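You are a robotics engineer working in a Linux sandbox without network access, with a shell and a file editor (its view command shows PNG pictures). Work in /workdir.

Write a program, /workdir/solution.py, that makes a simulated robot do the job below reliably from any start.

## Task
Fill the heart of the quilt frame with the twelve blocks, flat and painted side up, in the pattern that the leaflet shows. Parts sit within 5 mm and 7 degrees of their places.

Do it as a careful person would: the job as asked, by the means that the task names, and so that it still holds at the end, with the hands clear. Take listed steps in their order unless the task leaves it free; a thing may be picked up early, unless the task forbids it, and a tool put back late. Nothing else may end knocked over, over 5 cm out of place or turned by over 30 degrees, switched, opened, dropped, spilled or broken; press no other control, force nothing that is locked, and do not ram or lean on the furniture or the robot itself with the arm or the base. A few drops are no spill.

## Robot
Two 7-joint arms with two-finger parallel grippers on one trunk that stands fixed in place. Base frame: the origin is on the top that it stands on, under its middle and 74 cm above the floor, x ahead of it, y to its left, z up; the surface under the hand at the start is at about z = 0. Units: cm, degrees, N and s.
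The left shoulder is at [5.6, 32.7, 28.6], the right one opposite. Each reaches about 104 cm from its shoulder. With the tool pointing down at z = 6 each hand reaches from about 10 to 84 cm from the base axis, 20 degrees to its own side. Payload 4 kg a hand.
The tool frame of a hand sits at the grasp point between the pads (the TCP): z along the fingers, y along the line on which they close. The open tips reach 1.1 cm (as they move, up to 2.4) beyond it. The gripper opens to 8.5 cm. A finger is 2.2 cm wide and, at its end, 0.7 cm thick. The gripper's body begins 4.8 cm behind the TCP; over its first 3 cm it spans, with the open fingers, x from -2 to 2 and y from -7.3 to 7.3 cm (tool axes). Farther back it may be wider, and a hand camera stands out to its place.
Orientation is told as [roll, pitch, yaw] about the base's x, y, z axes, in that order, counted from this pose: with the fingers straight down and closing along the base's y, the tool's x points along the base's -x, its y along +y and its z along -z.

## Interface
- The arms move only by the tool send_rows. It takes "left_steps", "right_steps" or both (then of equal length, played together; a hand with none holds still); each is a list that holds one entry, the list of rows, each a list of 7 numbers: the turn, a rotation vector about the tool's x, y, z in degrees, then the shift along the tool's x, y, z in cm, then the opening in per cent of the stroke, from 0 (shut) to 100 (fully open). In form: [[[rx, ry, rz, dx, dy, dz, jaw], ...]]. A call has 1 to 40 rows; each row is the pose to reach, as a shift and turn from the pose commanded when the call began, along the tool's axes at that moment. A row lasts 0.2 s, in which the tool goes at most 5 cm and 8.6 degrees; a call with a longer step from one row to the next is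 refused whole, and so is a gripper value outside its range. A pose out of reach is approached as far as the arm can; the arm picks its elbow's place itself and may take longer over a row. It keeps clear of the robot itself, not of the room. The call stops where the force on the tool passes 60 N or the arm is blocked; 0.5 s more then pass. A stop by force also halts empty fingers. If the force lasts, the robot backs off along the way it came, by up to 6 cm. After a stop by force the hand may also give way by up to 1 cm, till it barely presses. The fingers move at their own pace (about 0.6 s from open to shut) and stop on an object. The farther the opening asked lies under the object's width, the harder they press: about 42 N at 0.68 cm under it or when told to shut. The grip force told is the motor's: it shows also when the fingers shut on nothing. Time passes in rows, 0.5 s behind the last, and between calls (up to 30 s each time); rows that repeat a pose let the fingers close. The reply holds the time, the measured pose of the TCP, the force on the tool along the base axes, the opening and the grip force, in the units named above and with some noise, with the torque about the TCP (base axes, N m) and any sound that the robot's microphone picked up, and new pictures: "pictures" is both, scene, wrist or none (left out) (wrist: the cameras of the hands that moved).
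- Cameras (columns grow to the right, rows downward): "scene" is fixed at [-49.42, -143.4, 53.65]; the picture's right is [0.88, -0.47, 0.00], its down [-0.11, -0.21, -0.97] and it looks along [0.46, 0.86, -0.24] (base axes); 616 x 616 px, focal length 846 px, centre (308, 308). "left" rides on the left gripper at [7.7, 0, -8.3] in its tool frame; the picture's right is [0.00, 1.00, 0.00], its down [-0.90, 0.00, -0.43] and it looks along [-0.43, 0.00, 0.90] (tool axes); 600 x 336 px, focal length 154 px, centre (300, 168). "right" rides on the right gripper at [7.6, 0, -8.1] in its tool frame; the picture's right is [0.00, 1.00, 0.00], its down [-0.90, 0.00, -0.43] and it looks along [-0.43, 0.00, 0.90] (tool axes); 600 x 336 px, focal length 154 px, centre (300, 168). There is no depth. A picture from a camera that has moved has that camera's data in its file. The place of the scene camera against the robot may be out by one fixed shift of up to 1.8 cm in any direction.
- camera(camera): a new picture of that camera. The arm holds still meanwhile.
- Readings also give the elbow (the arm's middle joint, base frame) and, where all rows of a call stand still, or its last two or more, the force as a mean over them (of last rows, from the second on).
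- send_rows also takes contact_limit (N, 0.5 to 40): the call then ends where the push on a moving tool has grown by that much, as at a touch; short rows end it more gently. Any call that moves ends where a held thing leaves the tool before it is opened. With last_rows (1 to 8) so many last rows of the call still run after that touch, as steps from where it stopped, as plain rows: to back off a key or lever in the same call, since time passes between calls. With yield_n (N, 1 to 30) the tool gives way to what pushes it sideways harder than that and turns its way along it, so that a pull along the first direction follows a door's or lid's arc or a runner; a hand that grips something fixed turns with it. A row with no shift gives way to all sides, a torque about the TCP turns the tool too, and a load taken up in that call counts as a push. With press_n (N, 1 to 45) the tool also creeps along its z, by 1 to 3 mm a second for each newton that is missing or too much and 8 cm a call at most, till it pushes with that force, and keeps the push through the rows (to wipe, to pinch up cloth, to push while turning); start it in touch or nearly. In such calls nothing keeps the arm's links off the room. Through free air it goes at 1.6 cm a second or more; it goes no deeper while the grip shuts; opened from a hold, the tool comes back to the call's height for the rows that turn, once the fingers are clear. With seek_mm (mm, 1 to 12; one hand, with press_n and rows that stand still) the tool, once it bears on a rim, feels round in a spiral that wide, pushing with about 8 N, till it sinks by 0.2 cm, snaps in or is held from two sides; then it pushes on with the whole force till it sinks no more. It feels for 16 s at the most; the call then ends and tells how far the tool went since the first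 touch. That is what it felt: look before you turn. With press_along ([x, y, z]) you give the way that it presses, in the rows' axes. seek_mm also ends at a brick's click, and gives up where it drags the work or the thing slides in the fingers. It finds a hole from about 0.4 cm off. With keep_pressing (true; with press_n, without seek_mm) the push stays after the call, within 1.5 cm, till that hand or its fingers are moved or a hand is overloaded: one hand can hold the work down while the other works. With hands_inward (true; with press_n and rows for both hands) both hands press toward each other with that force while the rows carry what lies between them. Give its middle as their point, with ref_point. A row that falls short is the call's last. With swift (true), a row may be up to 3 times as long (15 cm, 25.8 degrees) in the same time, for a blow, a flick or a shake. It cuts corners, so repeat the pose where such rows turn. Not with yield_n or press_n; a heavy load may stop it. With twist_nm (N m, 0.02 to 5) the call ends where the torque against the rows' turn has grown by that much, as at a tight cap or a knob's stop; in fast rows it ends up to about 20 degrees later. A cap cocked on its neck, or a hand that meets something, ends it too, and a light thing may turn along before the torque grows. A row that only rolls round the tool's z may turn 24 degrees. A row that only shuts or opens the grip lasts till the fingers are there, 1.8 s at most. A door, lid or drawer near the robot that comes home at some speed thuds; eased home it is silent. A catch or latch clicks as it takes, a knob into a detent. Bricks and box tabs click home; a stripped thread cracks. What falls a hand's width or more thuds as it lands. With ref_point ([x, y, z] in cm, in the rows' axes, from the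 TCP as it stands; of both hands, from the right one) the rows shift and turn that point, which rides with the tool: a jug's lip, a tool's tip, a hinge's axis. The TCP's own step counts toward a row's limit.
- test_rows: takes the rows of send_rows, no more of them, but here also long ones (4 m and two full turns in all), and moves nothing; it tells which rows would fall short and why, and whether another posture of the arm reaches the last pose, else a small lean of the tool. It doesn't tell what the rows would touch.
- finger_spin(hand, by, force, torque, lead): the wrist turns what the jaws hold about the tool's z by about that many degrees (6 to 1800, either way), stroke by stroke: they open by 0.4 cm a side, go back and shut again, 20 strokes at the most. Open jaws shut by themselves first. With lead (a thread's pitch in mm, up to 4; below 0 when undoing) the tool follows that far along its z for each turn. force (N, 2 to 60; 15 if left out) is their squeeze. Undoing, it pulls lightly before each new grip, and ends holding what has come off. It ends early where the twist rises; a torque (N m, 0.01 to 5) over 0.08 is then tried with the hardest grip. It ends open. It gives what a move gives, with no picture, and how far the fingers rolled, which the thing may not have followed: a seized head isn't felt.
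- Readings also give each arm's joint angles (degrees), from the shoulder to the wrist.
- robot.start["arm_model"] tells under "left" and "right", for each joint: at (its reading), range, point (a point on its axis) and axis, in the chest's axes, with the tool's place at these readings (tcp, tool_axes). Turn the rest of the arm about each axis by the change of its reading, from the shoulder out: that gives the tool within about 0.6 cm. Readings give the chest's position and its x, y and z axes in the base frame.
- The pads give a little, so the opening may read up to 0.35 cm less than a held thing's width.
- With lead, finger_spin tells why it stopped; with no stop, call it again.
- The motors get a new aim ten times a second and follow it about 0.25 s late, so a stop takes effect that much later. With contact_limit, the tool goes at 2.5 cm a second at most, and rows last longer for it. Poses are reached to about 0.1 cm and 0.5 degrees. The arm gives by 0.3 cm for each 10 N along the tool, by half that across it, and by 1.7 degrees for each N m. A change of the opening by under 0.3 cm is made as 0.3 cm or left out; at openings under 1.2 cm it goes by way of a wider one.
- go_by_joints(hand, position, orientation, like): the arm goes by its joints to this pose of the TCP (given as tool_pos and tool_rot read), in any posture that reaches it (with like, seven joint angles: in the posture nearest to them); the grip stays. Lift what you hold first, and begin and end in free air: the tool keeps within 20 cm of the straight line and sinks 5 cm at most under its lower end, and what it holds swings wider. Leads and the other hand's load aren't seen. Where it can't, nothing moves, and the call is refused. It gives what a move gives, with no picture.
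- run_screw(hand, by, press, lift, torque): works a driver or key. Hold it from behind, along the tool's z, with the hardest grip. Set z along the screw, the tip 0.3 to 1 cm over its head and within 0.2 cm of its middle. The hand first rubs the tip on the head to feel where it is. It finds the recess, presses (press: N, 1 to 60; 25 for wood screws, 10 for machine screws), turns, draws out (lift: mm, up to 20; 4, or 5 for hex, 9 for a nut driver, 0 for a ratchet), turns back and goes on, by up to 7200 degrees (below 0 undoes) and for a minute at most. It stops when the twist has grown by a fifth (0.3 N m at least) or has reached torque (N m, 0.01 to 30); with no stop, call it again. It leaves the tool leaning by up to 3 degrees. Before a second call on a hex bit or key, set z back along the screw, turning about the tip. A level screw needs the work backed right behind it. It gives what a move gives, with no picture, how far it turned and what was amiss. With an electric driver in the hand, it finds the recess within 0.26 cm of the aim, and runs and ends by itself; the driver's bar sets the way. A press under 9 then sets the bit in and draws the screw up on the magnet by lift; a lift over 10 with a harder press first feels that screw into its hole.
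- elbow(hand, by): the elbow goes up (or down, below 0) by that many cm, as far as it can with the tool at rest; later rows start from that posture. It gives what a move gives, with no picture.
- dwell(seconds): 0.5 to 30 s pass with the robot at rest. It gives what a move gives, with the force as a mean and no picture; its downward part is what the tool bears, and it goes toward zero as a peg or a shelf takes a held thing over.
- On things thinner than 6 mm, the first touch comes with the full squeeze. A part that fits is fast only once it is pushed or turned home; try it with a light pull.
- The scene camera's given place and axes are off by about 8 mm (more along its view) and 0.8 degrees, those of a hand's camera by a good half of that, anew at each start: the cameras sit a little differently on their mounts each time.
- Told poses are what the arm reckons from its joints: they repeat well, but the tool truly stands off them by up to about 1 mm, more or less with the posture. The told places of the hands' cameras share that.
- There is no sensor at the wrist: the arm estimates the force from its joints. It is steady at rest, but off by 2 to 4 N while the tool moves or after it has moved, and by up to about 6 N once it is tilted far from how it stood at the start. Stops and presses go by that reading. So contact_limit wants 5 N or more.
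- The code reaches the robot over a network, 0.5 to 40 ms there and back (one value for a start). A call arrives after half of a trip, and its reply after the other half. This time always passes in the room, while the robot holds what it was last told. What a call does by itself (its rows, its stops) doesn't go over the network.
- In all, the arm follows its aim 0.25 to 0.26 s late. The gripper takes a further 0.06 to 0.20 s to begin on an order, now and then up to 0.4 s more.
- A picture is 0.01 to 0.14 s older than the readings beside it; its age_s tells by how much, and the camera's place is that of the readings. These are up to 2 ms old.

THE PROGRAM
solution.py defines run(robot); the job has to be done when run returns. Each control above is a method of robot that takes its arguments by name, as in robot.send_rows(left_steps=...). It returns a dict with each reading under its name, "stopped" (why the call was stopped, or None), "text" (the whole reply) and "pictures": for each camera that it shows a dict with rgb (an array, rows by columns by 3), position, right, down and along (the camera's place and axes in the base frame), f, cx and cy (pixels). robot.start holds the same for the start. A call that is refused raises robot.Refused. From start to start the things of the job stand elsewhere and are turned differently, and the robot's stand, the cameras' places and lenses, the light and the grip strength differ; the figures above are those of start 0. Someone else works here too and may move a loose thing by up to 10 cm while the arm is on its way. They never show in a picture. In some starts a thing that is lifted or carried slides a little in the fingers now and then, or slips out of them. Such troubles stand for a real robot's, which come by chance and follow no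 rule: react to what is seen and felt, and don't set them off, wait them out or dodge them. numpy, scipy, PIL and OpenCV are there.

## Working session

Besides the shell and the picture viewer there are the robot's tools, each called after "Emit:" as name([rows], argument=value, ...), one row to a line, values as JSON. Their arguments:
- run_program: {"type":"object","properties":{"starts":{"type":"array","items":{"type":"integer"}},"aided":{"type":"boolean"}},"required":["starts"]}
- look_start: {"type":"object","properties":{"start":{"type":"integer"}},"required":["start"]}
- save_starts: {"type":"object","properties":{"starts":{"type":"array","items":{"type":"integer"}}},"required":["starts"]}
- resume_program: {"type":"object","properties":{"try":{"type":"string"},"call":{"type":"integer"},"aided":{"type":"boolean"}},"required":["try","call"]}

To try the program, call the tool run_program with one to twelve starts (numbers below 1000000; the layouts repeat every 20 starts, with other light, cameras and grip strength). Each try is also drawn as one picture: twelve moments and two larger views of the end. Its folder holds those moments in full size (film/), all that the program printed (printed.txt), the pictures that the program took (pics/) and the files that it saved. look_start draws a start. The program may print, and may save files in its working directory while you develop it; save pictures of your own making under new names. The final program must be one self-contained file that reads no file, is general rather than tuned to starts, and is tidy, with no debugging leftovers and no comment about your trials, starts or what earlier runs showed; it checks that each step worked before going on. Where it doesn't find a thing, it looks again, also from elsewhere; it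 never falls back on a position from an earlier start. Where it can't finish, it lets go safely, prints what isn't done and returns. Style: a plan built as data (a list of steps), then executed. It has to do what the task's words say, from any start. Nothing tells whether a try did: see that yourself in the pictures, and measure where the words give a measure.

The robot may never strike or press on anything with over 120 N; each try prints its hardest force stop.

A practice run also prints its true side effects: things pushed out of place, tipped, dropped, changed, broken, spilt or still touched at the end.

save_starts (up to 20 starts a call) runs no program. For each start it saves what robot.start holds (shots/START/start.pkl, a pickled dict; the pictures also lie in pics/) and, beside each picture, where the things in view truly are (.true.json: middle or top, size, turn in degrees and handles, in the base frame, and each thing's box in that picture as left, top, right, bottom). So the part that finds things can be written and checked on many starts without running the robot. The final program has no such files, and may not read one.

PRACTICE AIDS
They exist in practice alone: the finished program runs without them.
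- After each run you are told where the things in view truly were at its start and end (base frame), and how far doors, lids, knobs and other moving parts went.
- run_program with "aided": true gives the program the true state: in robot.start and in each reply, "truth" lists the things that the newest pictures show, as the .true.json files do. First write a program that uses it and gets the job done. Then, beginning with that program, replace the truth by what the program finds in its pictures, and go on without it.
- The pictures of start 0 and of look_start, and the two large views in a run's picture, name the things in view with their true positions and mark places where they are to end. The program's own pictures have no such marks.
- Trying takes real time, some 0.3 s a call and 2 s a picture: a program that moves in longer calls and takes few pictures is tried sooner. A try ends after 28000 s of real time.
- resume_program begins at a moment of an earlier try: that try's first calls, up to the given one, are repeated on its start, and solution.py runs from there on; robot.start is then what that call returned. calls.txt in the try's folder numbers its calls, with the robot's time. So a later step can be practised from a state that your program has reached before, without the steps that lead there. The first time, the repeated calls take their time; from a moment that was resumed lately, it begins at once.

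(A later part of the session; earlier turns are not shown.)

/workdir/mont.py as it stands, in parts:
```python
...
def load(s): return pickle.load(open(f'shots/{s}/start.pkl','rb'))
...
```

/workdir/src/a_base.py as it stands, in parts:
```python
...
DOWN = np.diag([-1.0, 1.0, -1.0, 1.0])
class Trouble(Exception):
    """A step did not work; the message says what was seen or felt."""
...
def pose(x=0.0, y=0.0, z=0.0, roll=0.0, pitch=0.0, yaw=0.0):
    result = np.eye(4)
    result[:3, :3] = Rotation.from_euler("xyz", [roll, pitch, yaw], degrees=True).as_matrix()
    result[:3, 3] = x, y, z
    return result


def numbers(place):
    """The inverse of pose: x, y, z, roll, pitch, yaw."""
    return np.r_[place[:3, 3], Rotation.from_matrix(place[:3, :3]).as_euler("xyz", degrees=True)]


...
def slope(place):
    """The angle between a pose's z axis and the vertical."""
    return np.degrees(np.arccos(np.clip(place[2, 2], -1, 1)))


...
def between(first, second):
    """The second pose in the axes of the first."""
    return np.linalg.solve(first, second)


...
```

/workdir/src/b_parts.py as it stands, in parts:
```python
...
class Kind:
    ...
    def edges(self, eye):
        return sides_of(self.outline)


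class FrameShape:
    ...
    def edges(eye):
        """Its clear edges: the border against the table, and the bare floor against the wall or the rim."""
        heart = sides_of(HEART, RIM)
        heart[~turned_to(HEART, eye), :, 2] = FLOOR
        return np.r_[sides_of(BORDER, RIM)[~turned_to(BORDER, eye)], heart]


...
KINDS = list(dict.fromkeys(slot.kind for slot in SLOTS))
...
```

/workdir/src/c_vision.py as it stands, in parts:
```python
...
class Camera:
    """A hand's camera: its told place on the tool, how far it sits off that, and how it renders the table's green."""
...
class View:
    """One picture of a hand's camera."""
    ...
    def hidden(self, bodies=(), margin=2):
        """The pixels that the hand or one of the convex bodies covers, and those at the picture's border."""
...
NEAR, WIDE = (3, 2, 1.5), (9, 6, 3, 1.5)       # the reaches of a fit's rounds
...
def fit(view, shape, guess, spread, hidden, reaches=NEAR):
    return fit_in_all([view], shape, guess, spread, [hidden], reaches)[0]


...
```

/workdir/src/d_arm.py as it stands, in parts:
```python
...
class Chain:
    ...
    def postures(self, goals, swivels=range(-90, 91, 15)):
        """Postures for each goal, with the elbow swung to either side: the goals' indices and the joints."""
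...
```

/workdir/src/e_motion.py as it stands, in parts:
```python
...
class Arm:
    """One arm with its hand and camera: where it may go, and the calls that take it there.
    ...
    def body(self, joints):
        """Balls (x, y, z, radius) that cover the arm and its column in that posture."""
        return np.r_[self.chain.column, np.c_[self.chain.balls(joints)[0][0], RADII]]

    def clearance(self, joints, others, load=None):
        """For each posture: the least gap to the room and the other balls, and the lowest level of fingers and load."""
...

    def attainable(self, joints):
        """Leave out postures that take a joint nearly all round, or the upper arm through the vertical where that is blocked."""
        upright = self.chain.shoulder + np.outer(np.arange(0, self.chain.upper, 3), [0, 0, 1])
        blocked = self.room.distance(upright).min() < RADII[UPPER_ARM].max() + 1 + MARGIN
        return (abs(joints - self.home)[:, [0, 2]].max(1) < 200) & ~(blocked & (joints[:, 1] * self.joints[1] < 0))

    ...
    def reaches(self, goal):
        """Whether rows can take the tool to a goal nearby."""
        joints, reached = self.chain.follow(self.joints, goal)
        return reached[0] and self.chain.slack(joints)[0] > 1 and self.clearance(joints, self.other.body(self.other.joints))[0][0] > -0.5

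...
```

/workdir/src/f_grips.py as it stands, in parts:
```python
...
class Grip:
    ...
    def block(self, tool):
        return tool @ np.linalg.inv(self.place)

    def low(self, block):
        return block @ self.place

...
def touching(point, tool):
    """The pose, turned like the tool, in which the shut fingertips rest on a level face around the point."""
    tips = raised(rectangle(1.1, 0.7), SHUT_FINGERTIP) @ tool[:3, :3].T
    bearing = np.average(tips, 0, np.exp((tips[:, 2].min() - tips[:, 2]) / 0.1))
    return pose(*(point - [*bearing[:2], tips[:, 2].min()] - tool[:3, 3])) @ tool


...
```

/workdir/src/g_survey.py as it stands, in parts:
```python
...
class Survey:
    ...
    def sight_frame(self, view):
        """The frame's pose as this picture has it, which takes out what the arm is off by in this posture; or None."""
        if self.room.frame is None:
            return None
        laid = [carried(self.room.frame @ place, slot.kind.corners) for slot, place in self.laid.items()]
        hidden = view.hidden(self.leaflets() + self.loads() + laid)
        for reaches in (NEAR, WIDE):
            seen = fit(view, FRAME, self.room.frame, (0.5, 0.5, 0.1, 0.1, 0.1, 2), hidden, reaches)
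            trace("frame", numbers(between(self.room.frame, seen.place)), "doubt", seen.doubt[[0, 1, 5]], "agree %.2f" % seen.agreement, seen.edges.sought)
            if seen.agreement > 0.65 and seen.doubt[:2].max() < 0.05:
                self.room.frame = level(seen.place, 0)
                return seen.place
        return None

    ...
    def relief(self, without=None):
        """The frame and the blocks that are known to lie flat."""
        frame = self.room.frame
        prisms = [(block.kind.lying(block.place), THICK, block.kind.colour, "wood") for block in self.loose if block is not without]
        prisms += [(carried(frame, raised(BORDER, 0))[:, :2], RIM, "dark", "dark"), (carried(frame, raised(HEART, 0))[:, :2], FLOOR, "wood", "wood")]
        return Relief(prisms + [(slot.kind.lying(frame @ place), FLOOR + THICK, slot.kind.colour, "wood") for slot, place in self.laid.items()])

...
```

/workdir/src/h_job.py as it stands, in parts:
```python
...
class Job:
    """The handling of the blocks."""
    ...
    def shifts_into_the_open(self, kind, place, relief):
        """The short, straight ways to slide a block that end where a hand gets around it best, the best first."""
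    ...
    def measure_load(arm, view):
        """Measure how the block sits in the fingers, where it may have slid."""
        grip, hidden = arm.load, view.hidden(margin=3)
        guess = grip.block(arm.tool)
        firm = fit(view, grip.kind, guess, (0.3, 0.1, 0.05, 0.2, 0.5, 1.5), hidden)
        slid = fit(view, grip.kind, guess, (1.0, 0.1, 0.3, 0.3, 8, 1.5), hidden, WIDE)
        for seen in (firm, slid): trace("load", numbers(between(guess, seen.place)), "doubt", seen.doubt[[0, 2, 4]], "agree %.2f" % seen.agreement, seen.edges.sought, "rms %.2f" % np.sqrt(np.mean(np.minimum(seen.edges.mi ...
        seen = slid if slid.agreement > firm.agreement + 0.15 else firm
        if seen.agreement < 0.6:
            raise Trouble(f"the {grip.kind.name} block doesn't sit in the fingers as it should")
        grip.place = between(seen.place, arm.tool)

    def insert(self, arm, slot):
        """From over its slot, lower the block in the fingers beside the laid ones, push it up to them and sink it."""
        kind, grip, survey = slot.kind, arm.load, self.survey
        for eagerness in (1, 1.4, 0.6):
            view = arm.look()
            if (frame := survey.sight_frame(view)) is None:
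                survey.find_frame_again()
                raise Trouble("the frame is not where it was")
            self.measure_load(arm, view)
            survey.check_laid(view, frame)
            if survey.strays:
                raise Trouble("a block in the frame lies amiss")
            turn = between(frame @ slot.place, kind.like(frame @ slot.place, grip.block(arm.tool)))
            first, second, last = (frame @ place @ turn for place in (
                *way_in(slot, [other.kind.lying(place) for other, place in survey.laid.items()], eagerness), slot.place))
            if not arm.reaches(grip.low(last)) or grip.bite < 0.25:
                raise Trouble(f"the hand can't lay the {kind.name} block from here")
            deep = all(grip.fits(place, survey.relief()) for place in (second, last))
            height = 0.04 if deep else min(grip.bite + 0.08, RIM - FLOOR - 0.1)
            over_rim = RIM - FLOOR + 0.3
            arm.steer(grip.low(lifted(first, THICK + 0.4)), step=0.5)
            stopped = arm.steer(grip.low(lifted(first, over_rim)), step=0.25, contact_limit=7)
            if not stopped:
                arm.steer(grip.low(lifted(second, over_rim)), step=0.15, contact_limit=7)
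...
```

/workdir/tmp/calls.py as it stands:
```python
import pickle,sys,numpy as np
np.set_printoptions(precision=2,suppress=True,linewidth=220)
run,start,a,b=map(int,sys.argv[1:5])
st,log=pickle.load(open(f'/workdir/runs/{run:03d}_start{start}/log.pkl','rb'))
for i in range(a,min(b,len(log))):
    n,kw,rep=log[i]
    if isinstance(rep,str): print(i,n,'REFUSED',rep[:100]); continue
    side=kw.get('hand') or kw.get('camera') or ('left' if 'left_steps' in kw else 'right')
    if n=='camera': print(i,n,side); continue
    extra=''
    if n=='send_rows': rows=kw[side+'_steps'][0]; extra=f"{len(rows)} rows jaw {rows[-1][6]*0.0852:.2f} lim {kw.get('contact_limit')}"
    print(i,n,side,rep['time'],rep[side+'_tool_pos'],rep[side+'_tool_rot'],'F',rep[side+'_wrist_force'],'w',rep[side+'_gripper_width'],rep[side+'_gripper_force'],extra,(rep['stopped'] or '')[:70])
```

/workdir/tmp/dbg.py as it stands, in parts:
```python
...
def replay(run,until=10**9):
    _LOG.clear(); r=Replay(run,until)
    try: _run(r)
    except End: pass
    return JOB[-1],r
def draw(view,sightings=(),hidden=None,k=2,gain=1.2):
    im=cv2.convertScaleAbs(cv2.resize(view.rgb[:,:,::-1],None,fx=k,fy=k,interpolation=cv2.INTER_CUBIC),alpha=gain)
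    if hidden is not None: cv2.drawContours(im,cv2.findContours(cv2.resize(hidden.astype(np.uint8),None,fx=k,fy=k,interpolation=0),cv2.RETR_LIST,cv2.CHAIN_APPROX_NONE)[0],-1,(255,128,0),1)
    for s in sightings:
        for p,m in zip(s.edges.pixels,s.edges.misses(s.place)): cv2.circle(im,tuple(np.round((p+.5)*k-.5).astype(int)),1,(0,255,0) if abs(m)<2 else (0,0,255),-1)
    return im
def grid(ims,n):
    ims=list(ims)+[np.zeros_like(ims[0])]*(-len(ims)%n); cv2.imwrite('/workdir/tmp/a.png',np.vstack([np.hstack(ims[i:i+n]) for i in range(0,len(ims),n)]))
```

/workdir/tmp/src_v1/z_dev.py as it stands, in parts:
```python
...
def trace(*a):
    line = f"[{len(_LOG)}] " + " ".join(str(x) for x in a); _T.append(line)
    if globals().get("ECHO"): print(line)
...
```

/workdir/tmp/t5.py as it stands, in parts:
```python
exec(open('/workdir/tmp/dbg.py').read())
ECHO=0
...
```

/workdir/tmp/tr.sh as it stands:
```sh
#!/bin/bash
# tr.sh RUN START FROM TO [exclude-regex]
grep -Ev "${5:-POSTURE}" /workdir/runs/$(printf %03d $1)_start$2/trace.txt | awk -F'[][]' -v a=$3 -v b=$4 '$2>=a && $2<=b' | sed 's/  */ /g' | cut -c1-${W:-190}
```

View /workdir/tmp/a.png

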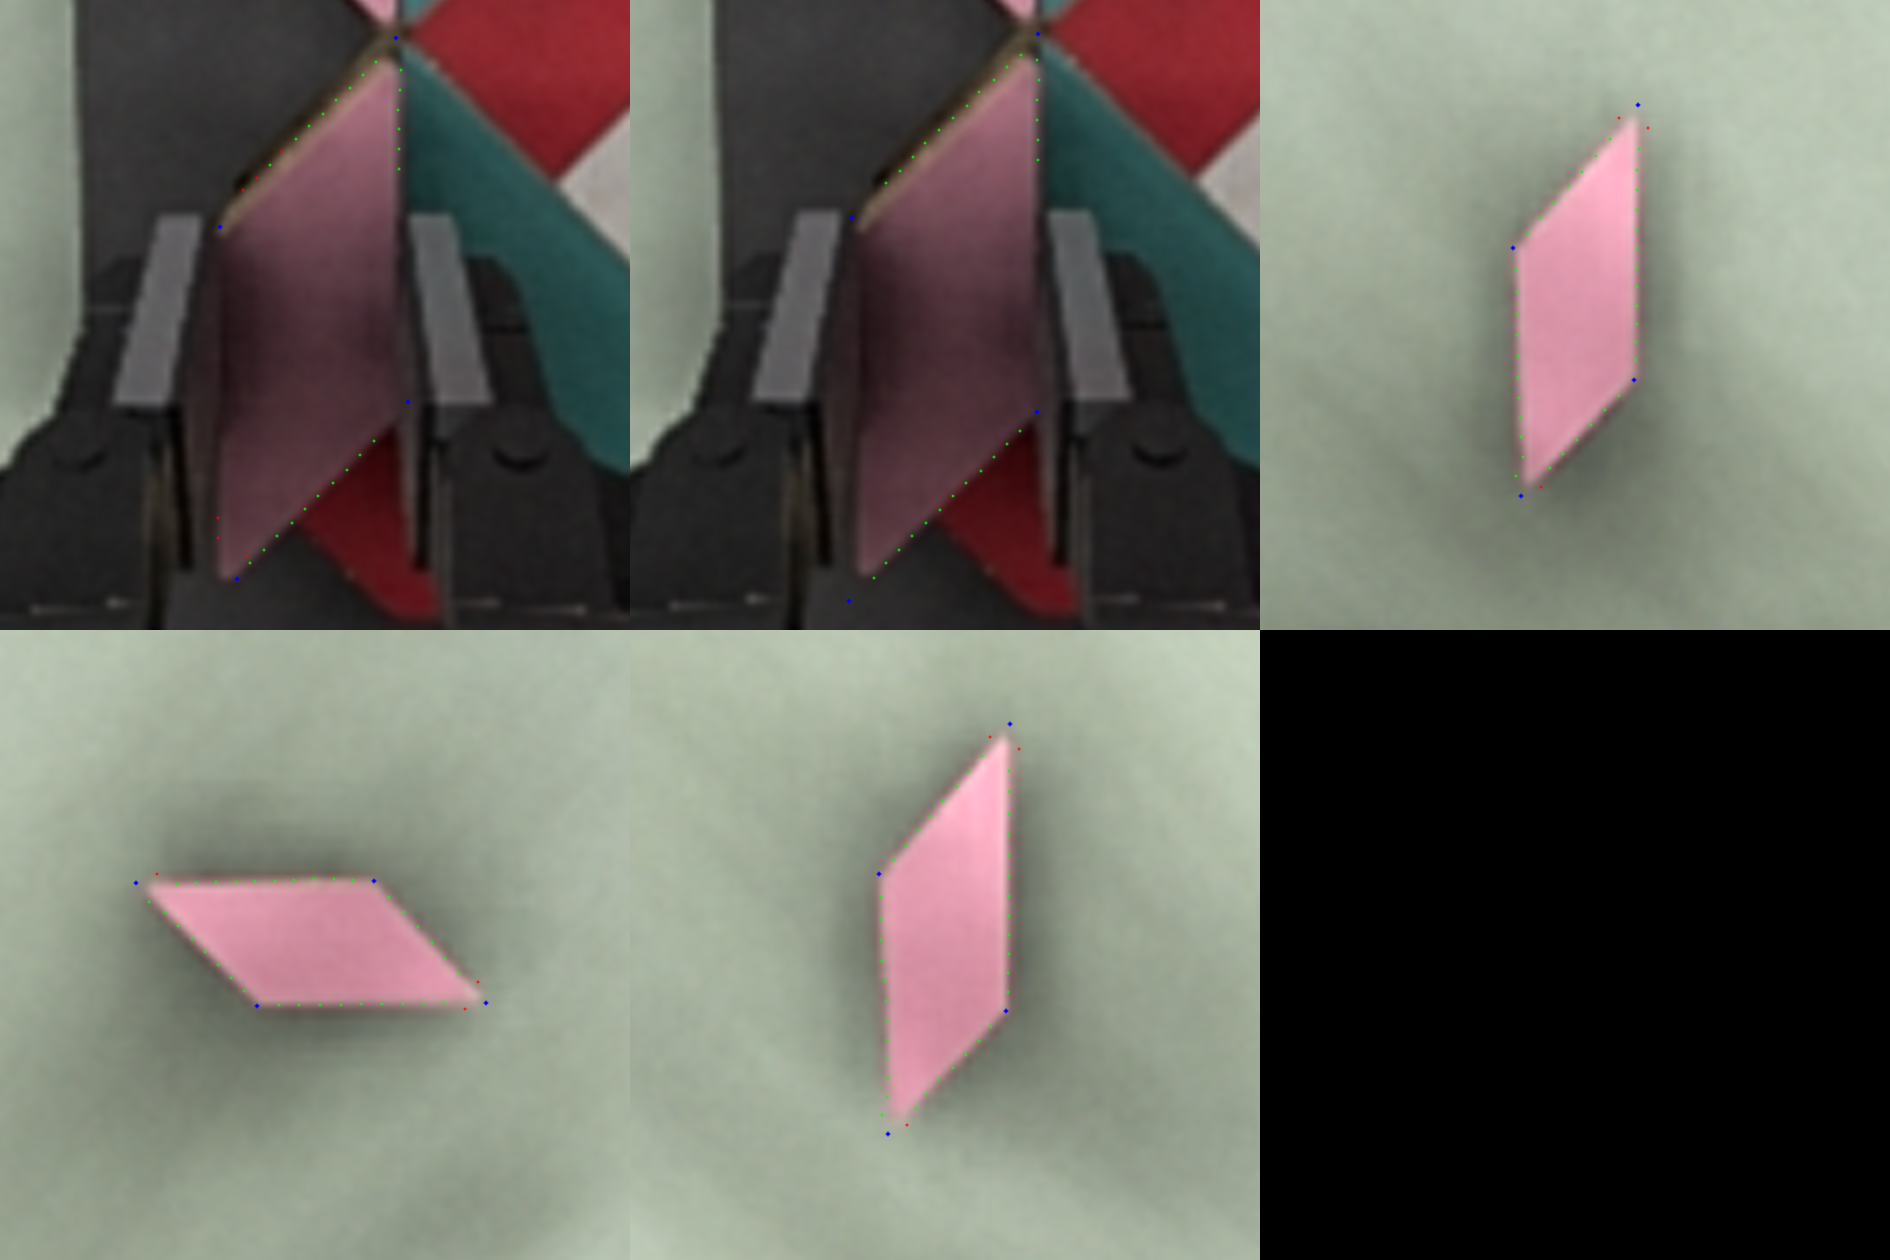

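```bash
cd /workdir && export OMP_NUM_THREADS=1 OPENBLAS_NUM_THREADS=1 && cat > tmp/q.py <<'E'
import sys
exec(open('/workdir/tmp/dbg.py').read())
OUT=[]; L={}
_m=Job.measure_load
def m(arm,view):
    g=arm.load; guess=g.block(arm.tool); L['item']=dict(rgb=view.rgb.astype(np.uint8),told=view.told,opening=view.opening,focal=view.focal,centre=view.centre,mount=view.camera.mount,error=view.camera.error,green=view.camera.green,kind=KINDS.index(g.kind),guess=guess,call=len(_LOG))
    _m(arm,view); L['n']=L.get('n',0)+1
    L['corr']=numbers(between(guess,g.block(arm.tool))); L['block']=g.block(arm.tool); L['lean']=slope(g.place@DOWN)
Job.measure_load=staticmethod(m)
_p=Job.press_home
def p(s,arm,slot,place):
    before=s.survey.laid[slot]; _p(s,arm,slot,place)
    if slot in s.survey.laid and s.survey.laid[slot] is not before and L.get('n')==1:
        d=s.room.frame[:3,:3]@(s.survey.laid[slot]-before)[:3,3]
        OUT.append(dict(L['item'],run=cur,slot=slot.name,lean=L['lean'],corr=L['corr'],change=L['block'][:3,:3].T@d))
    L['n']=0
Job.press_home=p
for cur in eval(sys.argv[1]): L.clear(); replay(cur)
pickle.dump(OUT,open(sys.argv[2],'wb'))
E
(python3 tmp/q.py "[(13,9),(13,11),(13,0),(13,3),(14,21)]" tmp/load1.pkl &  python3 tmp/q.py "[(14,22),(14,25),(14,26),(14,27),(14,28)]" tmp/load2.pkl; wait); python3 - <<'E'
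import pickle,numpy as np
np.set_printoptions(precision=3,suppress=True)
D=pickle.load(open('/workdir/tmp/load1.pkl','rb'))+pickle.load(open('/workdir/tmp/load2.pkl','rb'))
c=np.array([d['corr'][0] for d in D]); ch=np.array([d['change'] for d in D])
print(len(D),'corr sd',c.std(),'change sd',ch.std(0),'slope',np.polyfit(c,ch[:,0],1), 'sd without corr',(ch[:,0]+c).std())
for k in sorted({d['slot'] for d in D}):
    i=[n for n,d in enumerate(D) if d['slot']==k]; print(k,len(i),c[i].std().round(3),ch[i].std(0)[:2],np.polyfit(c[i],ch[i,0],1)[0].round(2))
E
```

```text
All twelve blocks lie in the heart.
All twelve blocks lie in the heart.
All twelve blocks lie in the heart.
All twelve blocks lie in the heart.
All twelve blocks lie in the heart.
All twelve blocks lie in the heart.
All twelve blocks lie in the heart.
All twelve blocks lie in the heart.
All twelve blocks lie in the heart.
All twelve blocks lie in the heart.
116 corr sd 0.10351418678619377 change sd [0.117 0.09  0.001] slope [-0.57   0.002] sd without corr 0.11089240882785839
left pink long wedge 10 0.097 [0.083 0.075] -0.61
left pink slim slant 9 0.119 [0.087 0.055] -0.51
left red short wedge 10 0.114 [0.147 0.057] -0.87
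left teal wide slant 10 0.083 [0.09 0.07] -0.54
left white square 10 0.085 [0.099 0.068] -0.78
middle red square 18 0.119 [0.131 0.102] -0.39
right pink long wedge 10 0.06 [0.089 0.058] -0.96
right pink slim slant 9 0.083 [0.069 0.115] -0.2
right red short wedge 10 0.114 [0.133 0.087] -0.88
right teal wide slant 10 0.054 [0.092 0.113] -0.55
right white square 10 0.088 [0.168 0.085] -0.57
```

```bash
cd /workdir && export OMP_NUM_THREADS=1 OPENBLAS_NUM_THREADS=1 && cat > tmp/q.py <<'E'
exec(open('/workdir/tmp/dbg.py').read())
D=pickle.load(open('/workdir/tmp/load1.pkl','rb'))+pickle.load(open('/workdir/tmp/load2.pkl','rb'))
def mk(d):
    v=View.__new__(View); cam=Camera(d['mount']); cam.error=d['error']; cam.calibrated=True; cam.green=d['green']
    v.camera,v.opening,v.rgb,v.focal,v.centre,v.told=cam,d['opening'],d['rgb'].astype(np.float32),d['focal'],d['centre'],d['told']; v.tool=v.told@np.linalg.inv(cam.mount); return v
V=[mk(d) for d in D]; H=[v.hidden(margin=3) for v in V]
true=np.array([d['change'][0]+d['corr'][0] for d in D])
for sp in [(0.3,0.1,0.05,0.2,0.5,1.5),(0.04,0.02,0.02,0.1,0.2,0.3),(0.025,0.02,0.02,0.1,0.2,0.3),(0.025,0.02,0.05,0.1,0.5,0.3),(0.015,0.02,0.02,0.1,0.2,0.3),(0.001,0.02,0.02,0.1,0.2,0.3)]:
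    S=[fit(v,KINDS[d['kind']],d['guess'],sp,h) for v,h,d in zip(V,H,D)]
    c=np.array([numbers(between(d['guess'],s.place)) for d,s in zip(D,S)]); a=np.array([s.agreement for s in S])
    print(sp,'sd',c.std(0),'resid %.3f'%(true-c[:,0]).std(),'max %.2f'%abs(true-c[:,0]).max(),'agree',np.sort(a)[:8])
# what a slide would look like
for dz,p in [(0.2,0),(0.3,3),(0.4,0),(0,5),(0,10)]:
    G=[d['guess']@pose(z=dz,pitch=p) for d in D]
    a=np.array([fit(v,KINDS[d['kind']],g,(0.03,0.02,0.02,0.1,0.2,0.3),h).agreement for v,h,d,g in zip(V,H,D,G)])
    S=[fit(v,KINDS[d['kind']],g,(0.1,0.02,0.3,0.1,5,0.3),h,WIDE) for v,h,d,g in zip(V,H,D,G)]
    c=np.array([numbers(between(d['guess'],s.place)) for d,s in zip(D,S)])
    print(dz,p,'firm agree q',np.quantile(a,[.1,.25,.5,.75,.9]),'wide err mean',c.mean(0)[[0,2,4]],'sd',c.std(0)[[0,2,4]],'agree',np.quantile([s.agreement for s in S],[.02,.1,.5]))
E
python3 tmp/q.py
```

```text
(0.3, 0.1, 0.05, 0.2, 0.5, 1.5) sd [0.1  0.05 0.05 0.02 0.39 0.41] resid 0.117 max 0.38 agree [0.9  0.92 0.92 0.93 0.93 0.94 0.95 0.95]
(0.04, 0.02, 0.02, 0.1, 0.2, 0.3) sd [0.09 0.03 0.02 0.01 0.15 0.22] resid 0.110 max 0.36 agree [0.56 0.78 0.79 0.81 0.82 0.85 0.88 0.89]
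(0.025, 0.02, 0.02, 0.1, 0.2, 0.3) sd [0.07 0.03 0.03 0.01 0.14 0.23] resid 0.105 max 0.37 agree [0.56 0.62 0.68 0.78 0.8  0.81 0.85 0.85]
(0.025, 0.02, 0.05, 0.1, 0.5, 0.3) sd [0.05 0.03 0.08 0.01 0.52 0.2 ] resid 0.106 max 0.38 agree [0.68 0.78 0.81 0.87 0.88 0.91 0.92 0.92]
(0.015, 0.02, 0.02, 0.1, 0.2, 0.3) sd [0.04 0.04 0.04 0.01 0.13 0.25] resid 0.103 max 0.38 agree [0.41 0.54 0.56 0.58 0.58 0.58 0.61 0.63]
(0.001, 0.02, 0.02, 0.1, 0.2, 0.3) sd [0.   0.04 0.05 0.01 0.14 0.27] resid 0.111 max 0.39 agree [0.16 0.26 0.38 0.41 0.44 0.46 0.47 0.48]
0.2 0 firm agree q [0.55 0.78 0.96 1.   1.  ] wide err mean [-0.    0.07 -0.15] sd [0.1  0.17 4.41] agree [0.74 0.94 1.  ]
0.3 3 firm agree q [0.49 0.55 0.79 0.98 1.  ] wide err mean [0.   0.09 0.45] sd [0.1  0.18 4.51] agree [0.77 0.96 1.  ]
0.4 0 firm agree q [0.5  0.54 0.67 0.78 0.88] wide err mean [0.   0.11 0.09] sd [0.12 0.18 5.09] agree [0.7  0.93 1.  ]
0 5 firm agree q [0.37 0.5  0.62 0.75 0.82] wide err mean [0.01 0.04 0.39] sd [0.14 0.18 4.67] agree [0.67 0.92 1.  ]
0 10 firm agree q [0.06 0.43 0.54 0.71 0.78] wide err mean [0.01 0.04 1.16] sd [0.16 0.18 4.65] agree [0.69 0.92 1.  ]
```

```bash
cd /workdir && export OMP_NUM_THREADS=1 OPENBLAS_NUM_THREADS=1 && python3 - <<'E'
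import re
p='/workdir/src/h_job.py'; s=open(p).read()
a=s.index('        """Measure how the block sits'); b=s.index('    def insert(')
s=s[:a]+'''        """See that the block sits in the fingers as it was taken, and take up what little it is off."""
        grip = arm.load
        seen = fit(view, grip.kind, grip.block(arm.tool), (0.025, 0.02, 0.05, 0.1, 0.5, 0.3), view.hidden(margin=3))
        trace("load", numbers(between(grip.block(arm.tool), seen.place)), "agree %.2f" % seen.agreement, seen.edges.sought)
        if seen.agreement < 0.6:
            raise Trouble(f"the {grip.kind.name} block has slid in the fingers")
        grip.place = between(seen.place, arm.tool)

'''+s[b:]
s=s.replace("if not arm.reaches(grip.low(last)) or grip.bite < 0.25:","if not arm.reaches(grip.low(last)):")
open(p,'w').write(s)
p='/workdir/src/g_survey.py'; s=open(p).read()
s=s.replace("seen.doubt[:2].max() < 0.05:\n                self.room.frame","seen.doubt[:2].max() < 0.09:\n                self.room.frame")
open(p,'w').write(s)
E
tmp/tr.sh 14 30 0 46 "POSTURE|laid|load|TROUBLE|frame" | tail -12; cat > tmp/q.py <<'E'
exec(open('/workdir/tmp/dbg.py').read())
V=[]; _l=Arm.look
def look(s): v=_l(s); V.append((len(_LOG),v)); return v
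Arm.look=look
def stop(s,b): raise End
_d=Job.draw_out; Job.draw_out=stop
job,r=replay((14,30),45); sv=job.survey
b=[b for b in sv.loose if b.kind is KINDS[0]][0]; print(numbers(b.place),job.room.corner,[a.chain.shoulder for a in job.arms],[a.home for a in job.arms])
sh=job.shifts_into_the_open(b.kind,b.place,sv.relief(b)); print([s[:2,3] for s in sh])
top=b.kind.top(b.place)
for arm in job.arms:
  for tilt in (0,12,-12,25,-25,40,55):
    T=np.array([touching(top, pose(pitch=tilt, yaw=yaw) @ DOWN) for yaw in range(0,360,20)])
    w,j=arm.chain.postures(T); 
    if not len(w): print(arm.side,tilt,'no IK'); continue
    g=arm.clearance(j,arm.other.body(arm.other.home))[0]; ok=arm.attainable(j)
    print(arm.side,tilt,len(w),'best gap %.1f'%g.max(),'attainable',ok.sum(),'best %.1f'%(g[ok].max() if ok.any() else -99), j[np.argmax(np.where(ok,g,-99))].round(), w[np.argmax(np.where(ok,g,-99))]*20)
grid([draw(V[-1][1],k=1.5),cv2.resize(cv2.imread('/workdir/runs/014_start30/film/'+sorted(__import__('os').listdir('/workdir/runs/014_start30/film'))[0]),(900,504))],2)
E
python3 tmp/q.py
```

```text
[13] room [64.6 54.6] [array([35.2, 6.4, 1. ]), array([ 44. , -67.2, -1. ])] [ 20.57 9.78 -86.6 ] 0
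[15] room [64.6 54.6] [array([35.2, 6. , 1. ]), array([ 44. , -67.2, -1. ])] [ 20.57 9.78 -86.6 ] 0
[15] calibrated left [ 0.47 0.35 -0.93 0.49 -0.23 0.39] [0.01 0.02 0.01 0.04 0.03 0.08] [(True, 3)] 8
[15] calibrated left [ 0.47 0.33 -0.94 0.45 -0.25 0.4 ] [0.01 0.02 0.01 0.03 0.03 0.07] [(True, 3)] 11
[15] calibrated left [ 0.47 0.33 -0.94 0.45 -0.25 0.4 ] [0.01 0.02 0.01 0.03 0.03 0.07] [(True, 3)] 11
[15] room [65. 54.6] [array([35.2, 6.4, 0. ]), array([ 44. , -67.6, -1. ])] [ 20.36 9.78 -86.54] 0
[15] fetch pink long wedge right lean 0 cost 81 [ 29. 24. 36. 131. -26. 32. 13.] [ 73. 30. 0. 111. 0. 39. 66.]
[20] block pink long wedge [ 36.53 -32.38 166.02] off [-0. 0.23 0.01] agree 0.99 77 doubt [0.02 0.01 0.12]
[23] gripped 3.33 [ 0.02 -0.01 -0. -0.1 0. 0.02]
[31] insert right pink long wedge bite 0.56 height 0.04 miss [ 0. 0. 0. 0.06 -0.01 0.2 ] None
[37] press -0.00 False
[40] search pink long wedge [-6.8 46. ]
[  1.74  50.04   1.81   0.    -0.   -15.1 ] [65.  54.6] [array([ 6.02, 33.  , 28.58]), array([  6.02, -33.  ,  28.58])] [array([-26.67, -16.49,   0.24, 125.01,   0.07,  71.49,  95.7 ]), array([ 26.81, -19.84,  56.69, 119.71,  17.33,  72.28, 131.8 ])]
[array([-4.24, -4.24]), array([-5.2, -3. ]), array([-2.12, -2.12]), array([-0.75, -1.3 ]), array([-1.3 , -0.75]), array([ 1.5, -2.6]), array([ 3. , -5.2]), array([2.9 , 0.78])]
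left 0 no IK
left 12 no IK
left -12 no IK
left 25 153 best gap -5.1 attainable 153 best -5.1 [-147.   37.  -25.  139.    1.   28.  143.] 160
left -25 160 best gap -5.0 attainable 160 best -5.0 [-147.   37.  -25.  139.    1.   28.  -37.] 340
left 40 220 best gap -6.7 attainable 220 best -6.7 [ -19.   58.   57.  139.  -27.   35. -102.] 20
left 55 245 best gap -2.2 attainable 245 best -2.2 [  5.  77.  61. 138. -34.  40. -95.] 0
right 0 no IK
right 12 no IK
right -12 no IK
right 25 100 best gap -2.5 attainable 92 best -2.5 [103.  79.  30.  21. -15.  63. -37.] 240
right -25 84 best gap -2.5 attainable 77 best -2.5 [103.  79.  30.  21. -15.  63. 143.] 60
right 40 150 best gap 1.5 attainable 138 best 1.5 [-85. -70. 164.  51.  63.  42. -79.] 240
right 55 144 best gap 0.9 attainable 134 best 0.9 [  99.   71.  -16.   63.   98.   45. -117.] 240
```

View /workdir/tmp/a.png

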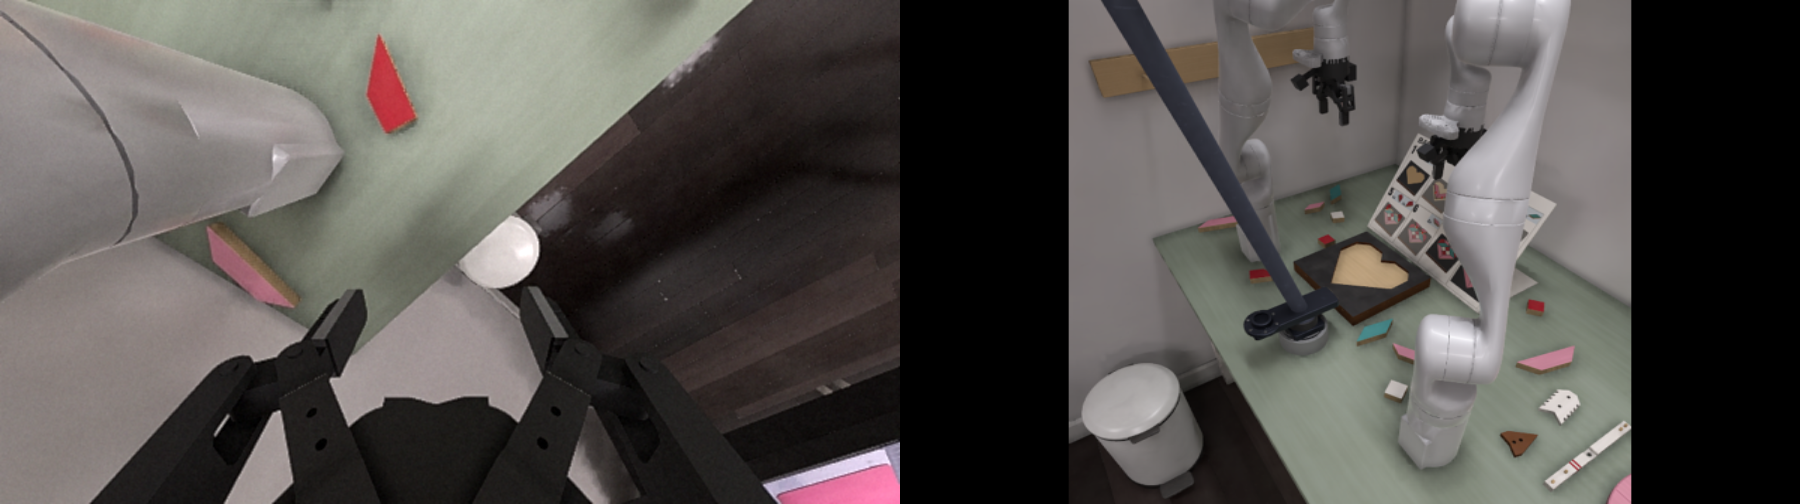

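```bash
cd /workdir && tmp/tr.sh 14 26 240 268 "POSTURE|laid|load|frame" ; python3 tmp/calls.py 14 26 244 262 | cut -c1-190; tmp/tr.sh 14 22 300 314 "POSTURE|laid|load|frame";  python3 tmp/calls.py 14 22 303 307 | cut -c1-190; tmp/tr.sh 14 28 272 286 "POSTURE|laid|load|frame";  python3 tmp/calls.py 14 28 275 279 | cut -c1-190
```

```text
[242] slide left [25.52 42.6 1.81] [ 0. -6. 0.] lean 25
[244] block pink slim slant [25.67 42.62 67.44] off [ 0.07 -0.14 -0.25] agree 0.96 47 doubt [0.02 0.02 0.26]
[247] press -0.02 False
[249] STOPPED send_rows stopped in row 5 (left hand): the force on the tool changed by as much as was asked; the commanded pose now lies on the row's line, as far along as the tool got
[249] slid [ 0.02 -0.61 -0.01]
[254] slide left [25.71 41.9 1.81] [ 0. -6. 0.] lean 25
[255] block pink slim slant [ 25.7 41.93 -112.67] off [-0.02 -0.02 -0.13] agree 0.96 47 doubt [0.02 0.02 0.26]
[258] press -0.01 False
[260] STOPPED send_rows stopped in row 4 (left hand): the force on the tool changed by as much as was asked; the commanded pose now lies on the row's line, as far along as the tool got
[260] slid [ 0.04 -0.49 0.01]
[264] fetch pink slim slant right lean 30 cost 458 [ 77. 55. -0. 67. 10. 29. 163.] [ 68. 50. -0. 78. 27. 26. 135.]
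244 send_rows left 466.9 [25.51, 42.6, 9.22] [-0.2, -25.1, 139.8] F [-0.4, 0.4, 0.8] w 0.0 27.8 4 rows jaw 0.00 lim None 
245 send_rows left 469.0 [25.61, 42.6, 5.44] [-0.2, -25.2, 139.8] F [-0.6, -0.7, 0.4] w 0.0 27.4 8 rows jaw 0.00 lim 8 
246 send_rows left 471.6 [25.67, 42.59, 4.41] [-0.2, -25.1, 139.8] F [-1.8, -0.5, 6.0] w 0.0 28.6 10 rows jaw 0.00 lim 8 
247 send_rows left 472.5 [25.67, 42.59, 4.4] [-0.2, -25.1, 139.9] F [-2.2, -0.5, 11.2] w 0.0 28.7 2 rows jaw 0.00 lim None 
248 send_rows left 474.0 [25.7, 42.0, 4.42] [-0.4, -25.1, 140.2] F [-1.0, -0.1, 1.3] w 0.0 28.2 21 rows jaw 0.00 lim 9 stopped in row 5 (left hand): the force on the tool changed by as much
249 send_rows left 475.1 [25.67, 42.02, 5.95] [-0.4, -25.1, 140.2] F [-1.0, 0.5, 0.1] w 0.0 28.3 3 rows jaw 0.00 lim None 
250 send_rows left 476.2 [25.69, 41.99, 9.67] [-0.4, -25.0, 140.2] F [-1.8, -0.3, 0.6] w 0.0 28.0 3 rows jaw 0.00 lim None 
251 send_rows left 478.0 [25.71, 41.99, 9.69] [-0.4, -25.0, 140.2] F [-1.4, -0.1, 0.9] w 3.68 0.0 4 rows jaw 3.68 lim None 
252 camera left
253 go_by_joints left 479.5 [25.75, 41.87, 9.22] [-0.4, -25.1, 140.2] F [-1.9, -1.0, 1.1] w 3.68 0.1  
254 camera left
255 send_rows left 481.3 [25.76, 41.88, 9.23] [0.0, -24.7, 140.1] F [-1.5, -1.1, 1.1] w 0.0 31.8 4 rows jaw 0.00 lim None 
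256 send_rows left 483.4 [25.7, 41.91, 5.46] [0.0, -24.9, 140.0] F [-0.6, -0.1, 1.3] w 0.0 31.2 8 rows jaw 0.00 lim 8 
257 send_rows left 485.9 [25.72, 41.92, 4.42] [0.0, -24.8, 140.0] F [-1.7, 0.3, 3.6] w 0.0 28.4 10 rows jaw 0.00 lim 8 
258 send_rows left 486.9 [25.72, 41.92, 4.41] [0.0, -24.8, 140.0] F [-2.2, 0.5, 10.4] w 0.0 29.2 2 rows jaw 0.00 lim None 
259 send_rows left 488.3 [25.75, 41.43, 4.44] [-0.4, -25.1, 140.3] F [-0.5, -0.5, 0.6] w 0.0 30.9 20 rows jaw 0.00 lim 9 stopped in row 4 (left hand): the force on the tool changed by as muc
260 send_rows left 489.2 [25.71, 41.37, 5.88] [-0.4, -24.9, 140.3] F [-0.5, 0.4, 0.0] w 0.0 31.7 2 rows jaw 0.00 lim None 
261 send_rows left 490.3 [25.74, 41.41, 9.73] [-0.4, -24.9, 140.3] F [-1.9, -1.1, 1.0] w 0.0 31.7 3 rows jaw 0.00 lim None 
[300] slide left [56.25 34.34 1.82] [-4.24 4.24 0. ] lean 0
[302] block pink slim slant [ 56.45 34.51 -158.43] off [-0.25 -0.08 0.05] agree 0.93 41 doubt [0.02 0.01 0.34]
[305] press 0.00 False
[307] slid [-4.13 4.19 -0.01]
[311] fetch pink slim slant left lean 10 cost 125 [-155. -62. -107. 87. -55. 85. -148.] [ -89. -27. -147. 125. -12. 40. -129.]
[314] block pink slim slant [ 52.31 38.6 -158.37] off [ 0.07 0.01 -0.21] agree 0.95 40 doubt [0.03 0.01 0.37]
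303 send_rows left 610.7 [56.42, 34.54, 5.18] [-0.2, -0.1, -119.8] F [-2.3, 0.1, -1.0] w 0.0 21.6 8 rows jaw 0.00 lim 8 
304 send_rows left 613.2 [56.49, 34.5, 4.19] [-0.1, -0.1, -119.9] F [-2.6, 1.6, 1.6] w 0.0 17.5 10 rows jaw 0.00 lim 8 
305 send_rows left 614.1 [56.49, 34.5, 4.19] [-0.1, -0.1, -119.9] F [-4.0, 1.9, 5.5] w 0.0 17.1 2 rows jaw 0.00 lim None 
306 send_rows left 618.7 [52.32, 38.7, 4.18] [0.2, 0.0, -119.8] F [0.2, -0.7, 5.3] w 0.0 16.9 20 rows jaw 0.00 lim 9 
[272] slide right [17.38 32.97 1.81] [6. 0. 0.] lean 25
[274] block pink slim slant [17.49 33.09 74.85] off [ 0.14 -0.08 -0.42] agree 0.98 48 doubt [0.02 0.02 0.26]
[277] press 0.09 False
[279] STOPPED send_rows stopped in row 6 (right hand): the force on the tool changed by as much as was asked; the commanded pose now lies on the row's line, as far along as the tool go
[279] slid [1.4 0.12 0.08]
[283] fetch pink slim slant left lean 42 cost 579 [ -16. 41. 48. 140. -38. 65. -154.] [ 21. 55. 37. 88. -20. 89. -157.]
275 send_rows right 543.3 [17.47, 33.1, 5.42] [0.0, -24.8, 160.1] F [-1.1, -1.4, 2.2] w 0.0 17.0 8 rows jaw 0.00 lim 8 
276 send_rows right 545.8 [17.53, 33.12, 4.52] [-0.1, -24.8, 160.0] F [-2.1, -3.6, 4.7] w 0.0 10.8 10 rows jaw 0.00 lim 8 
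277 send_rows right 546.7 [17.53, 33.13, 4.51] [-0.1, -24.8, 160.1] F [-2.3, -4.6, 7.5] w 0.0 11.0 2 rows jaw 0.00 lim None 
278 send_rows right 548.4 [18.9, 33.2, 4.51] [0.0, -24.7, 160.0] F [-0.9, -3.0, 2.3] w 0.0 11.2 21 rows jaw 0.00 lim 9 stopped in row 6 (right hand): the force on the tool changed by as muc
```

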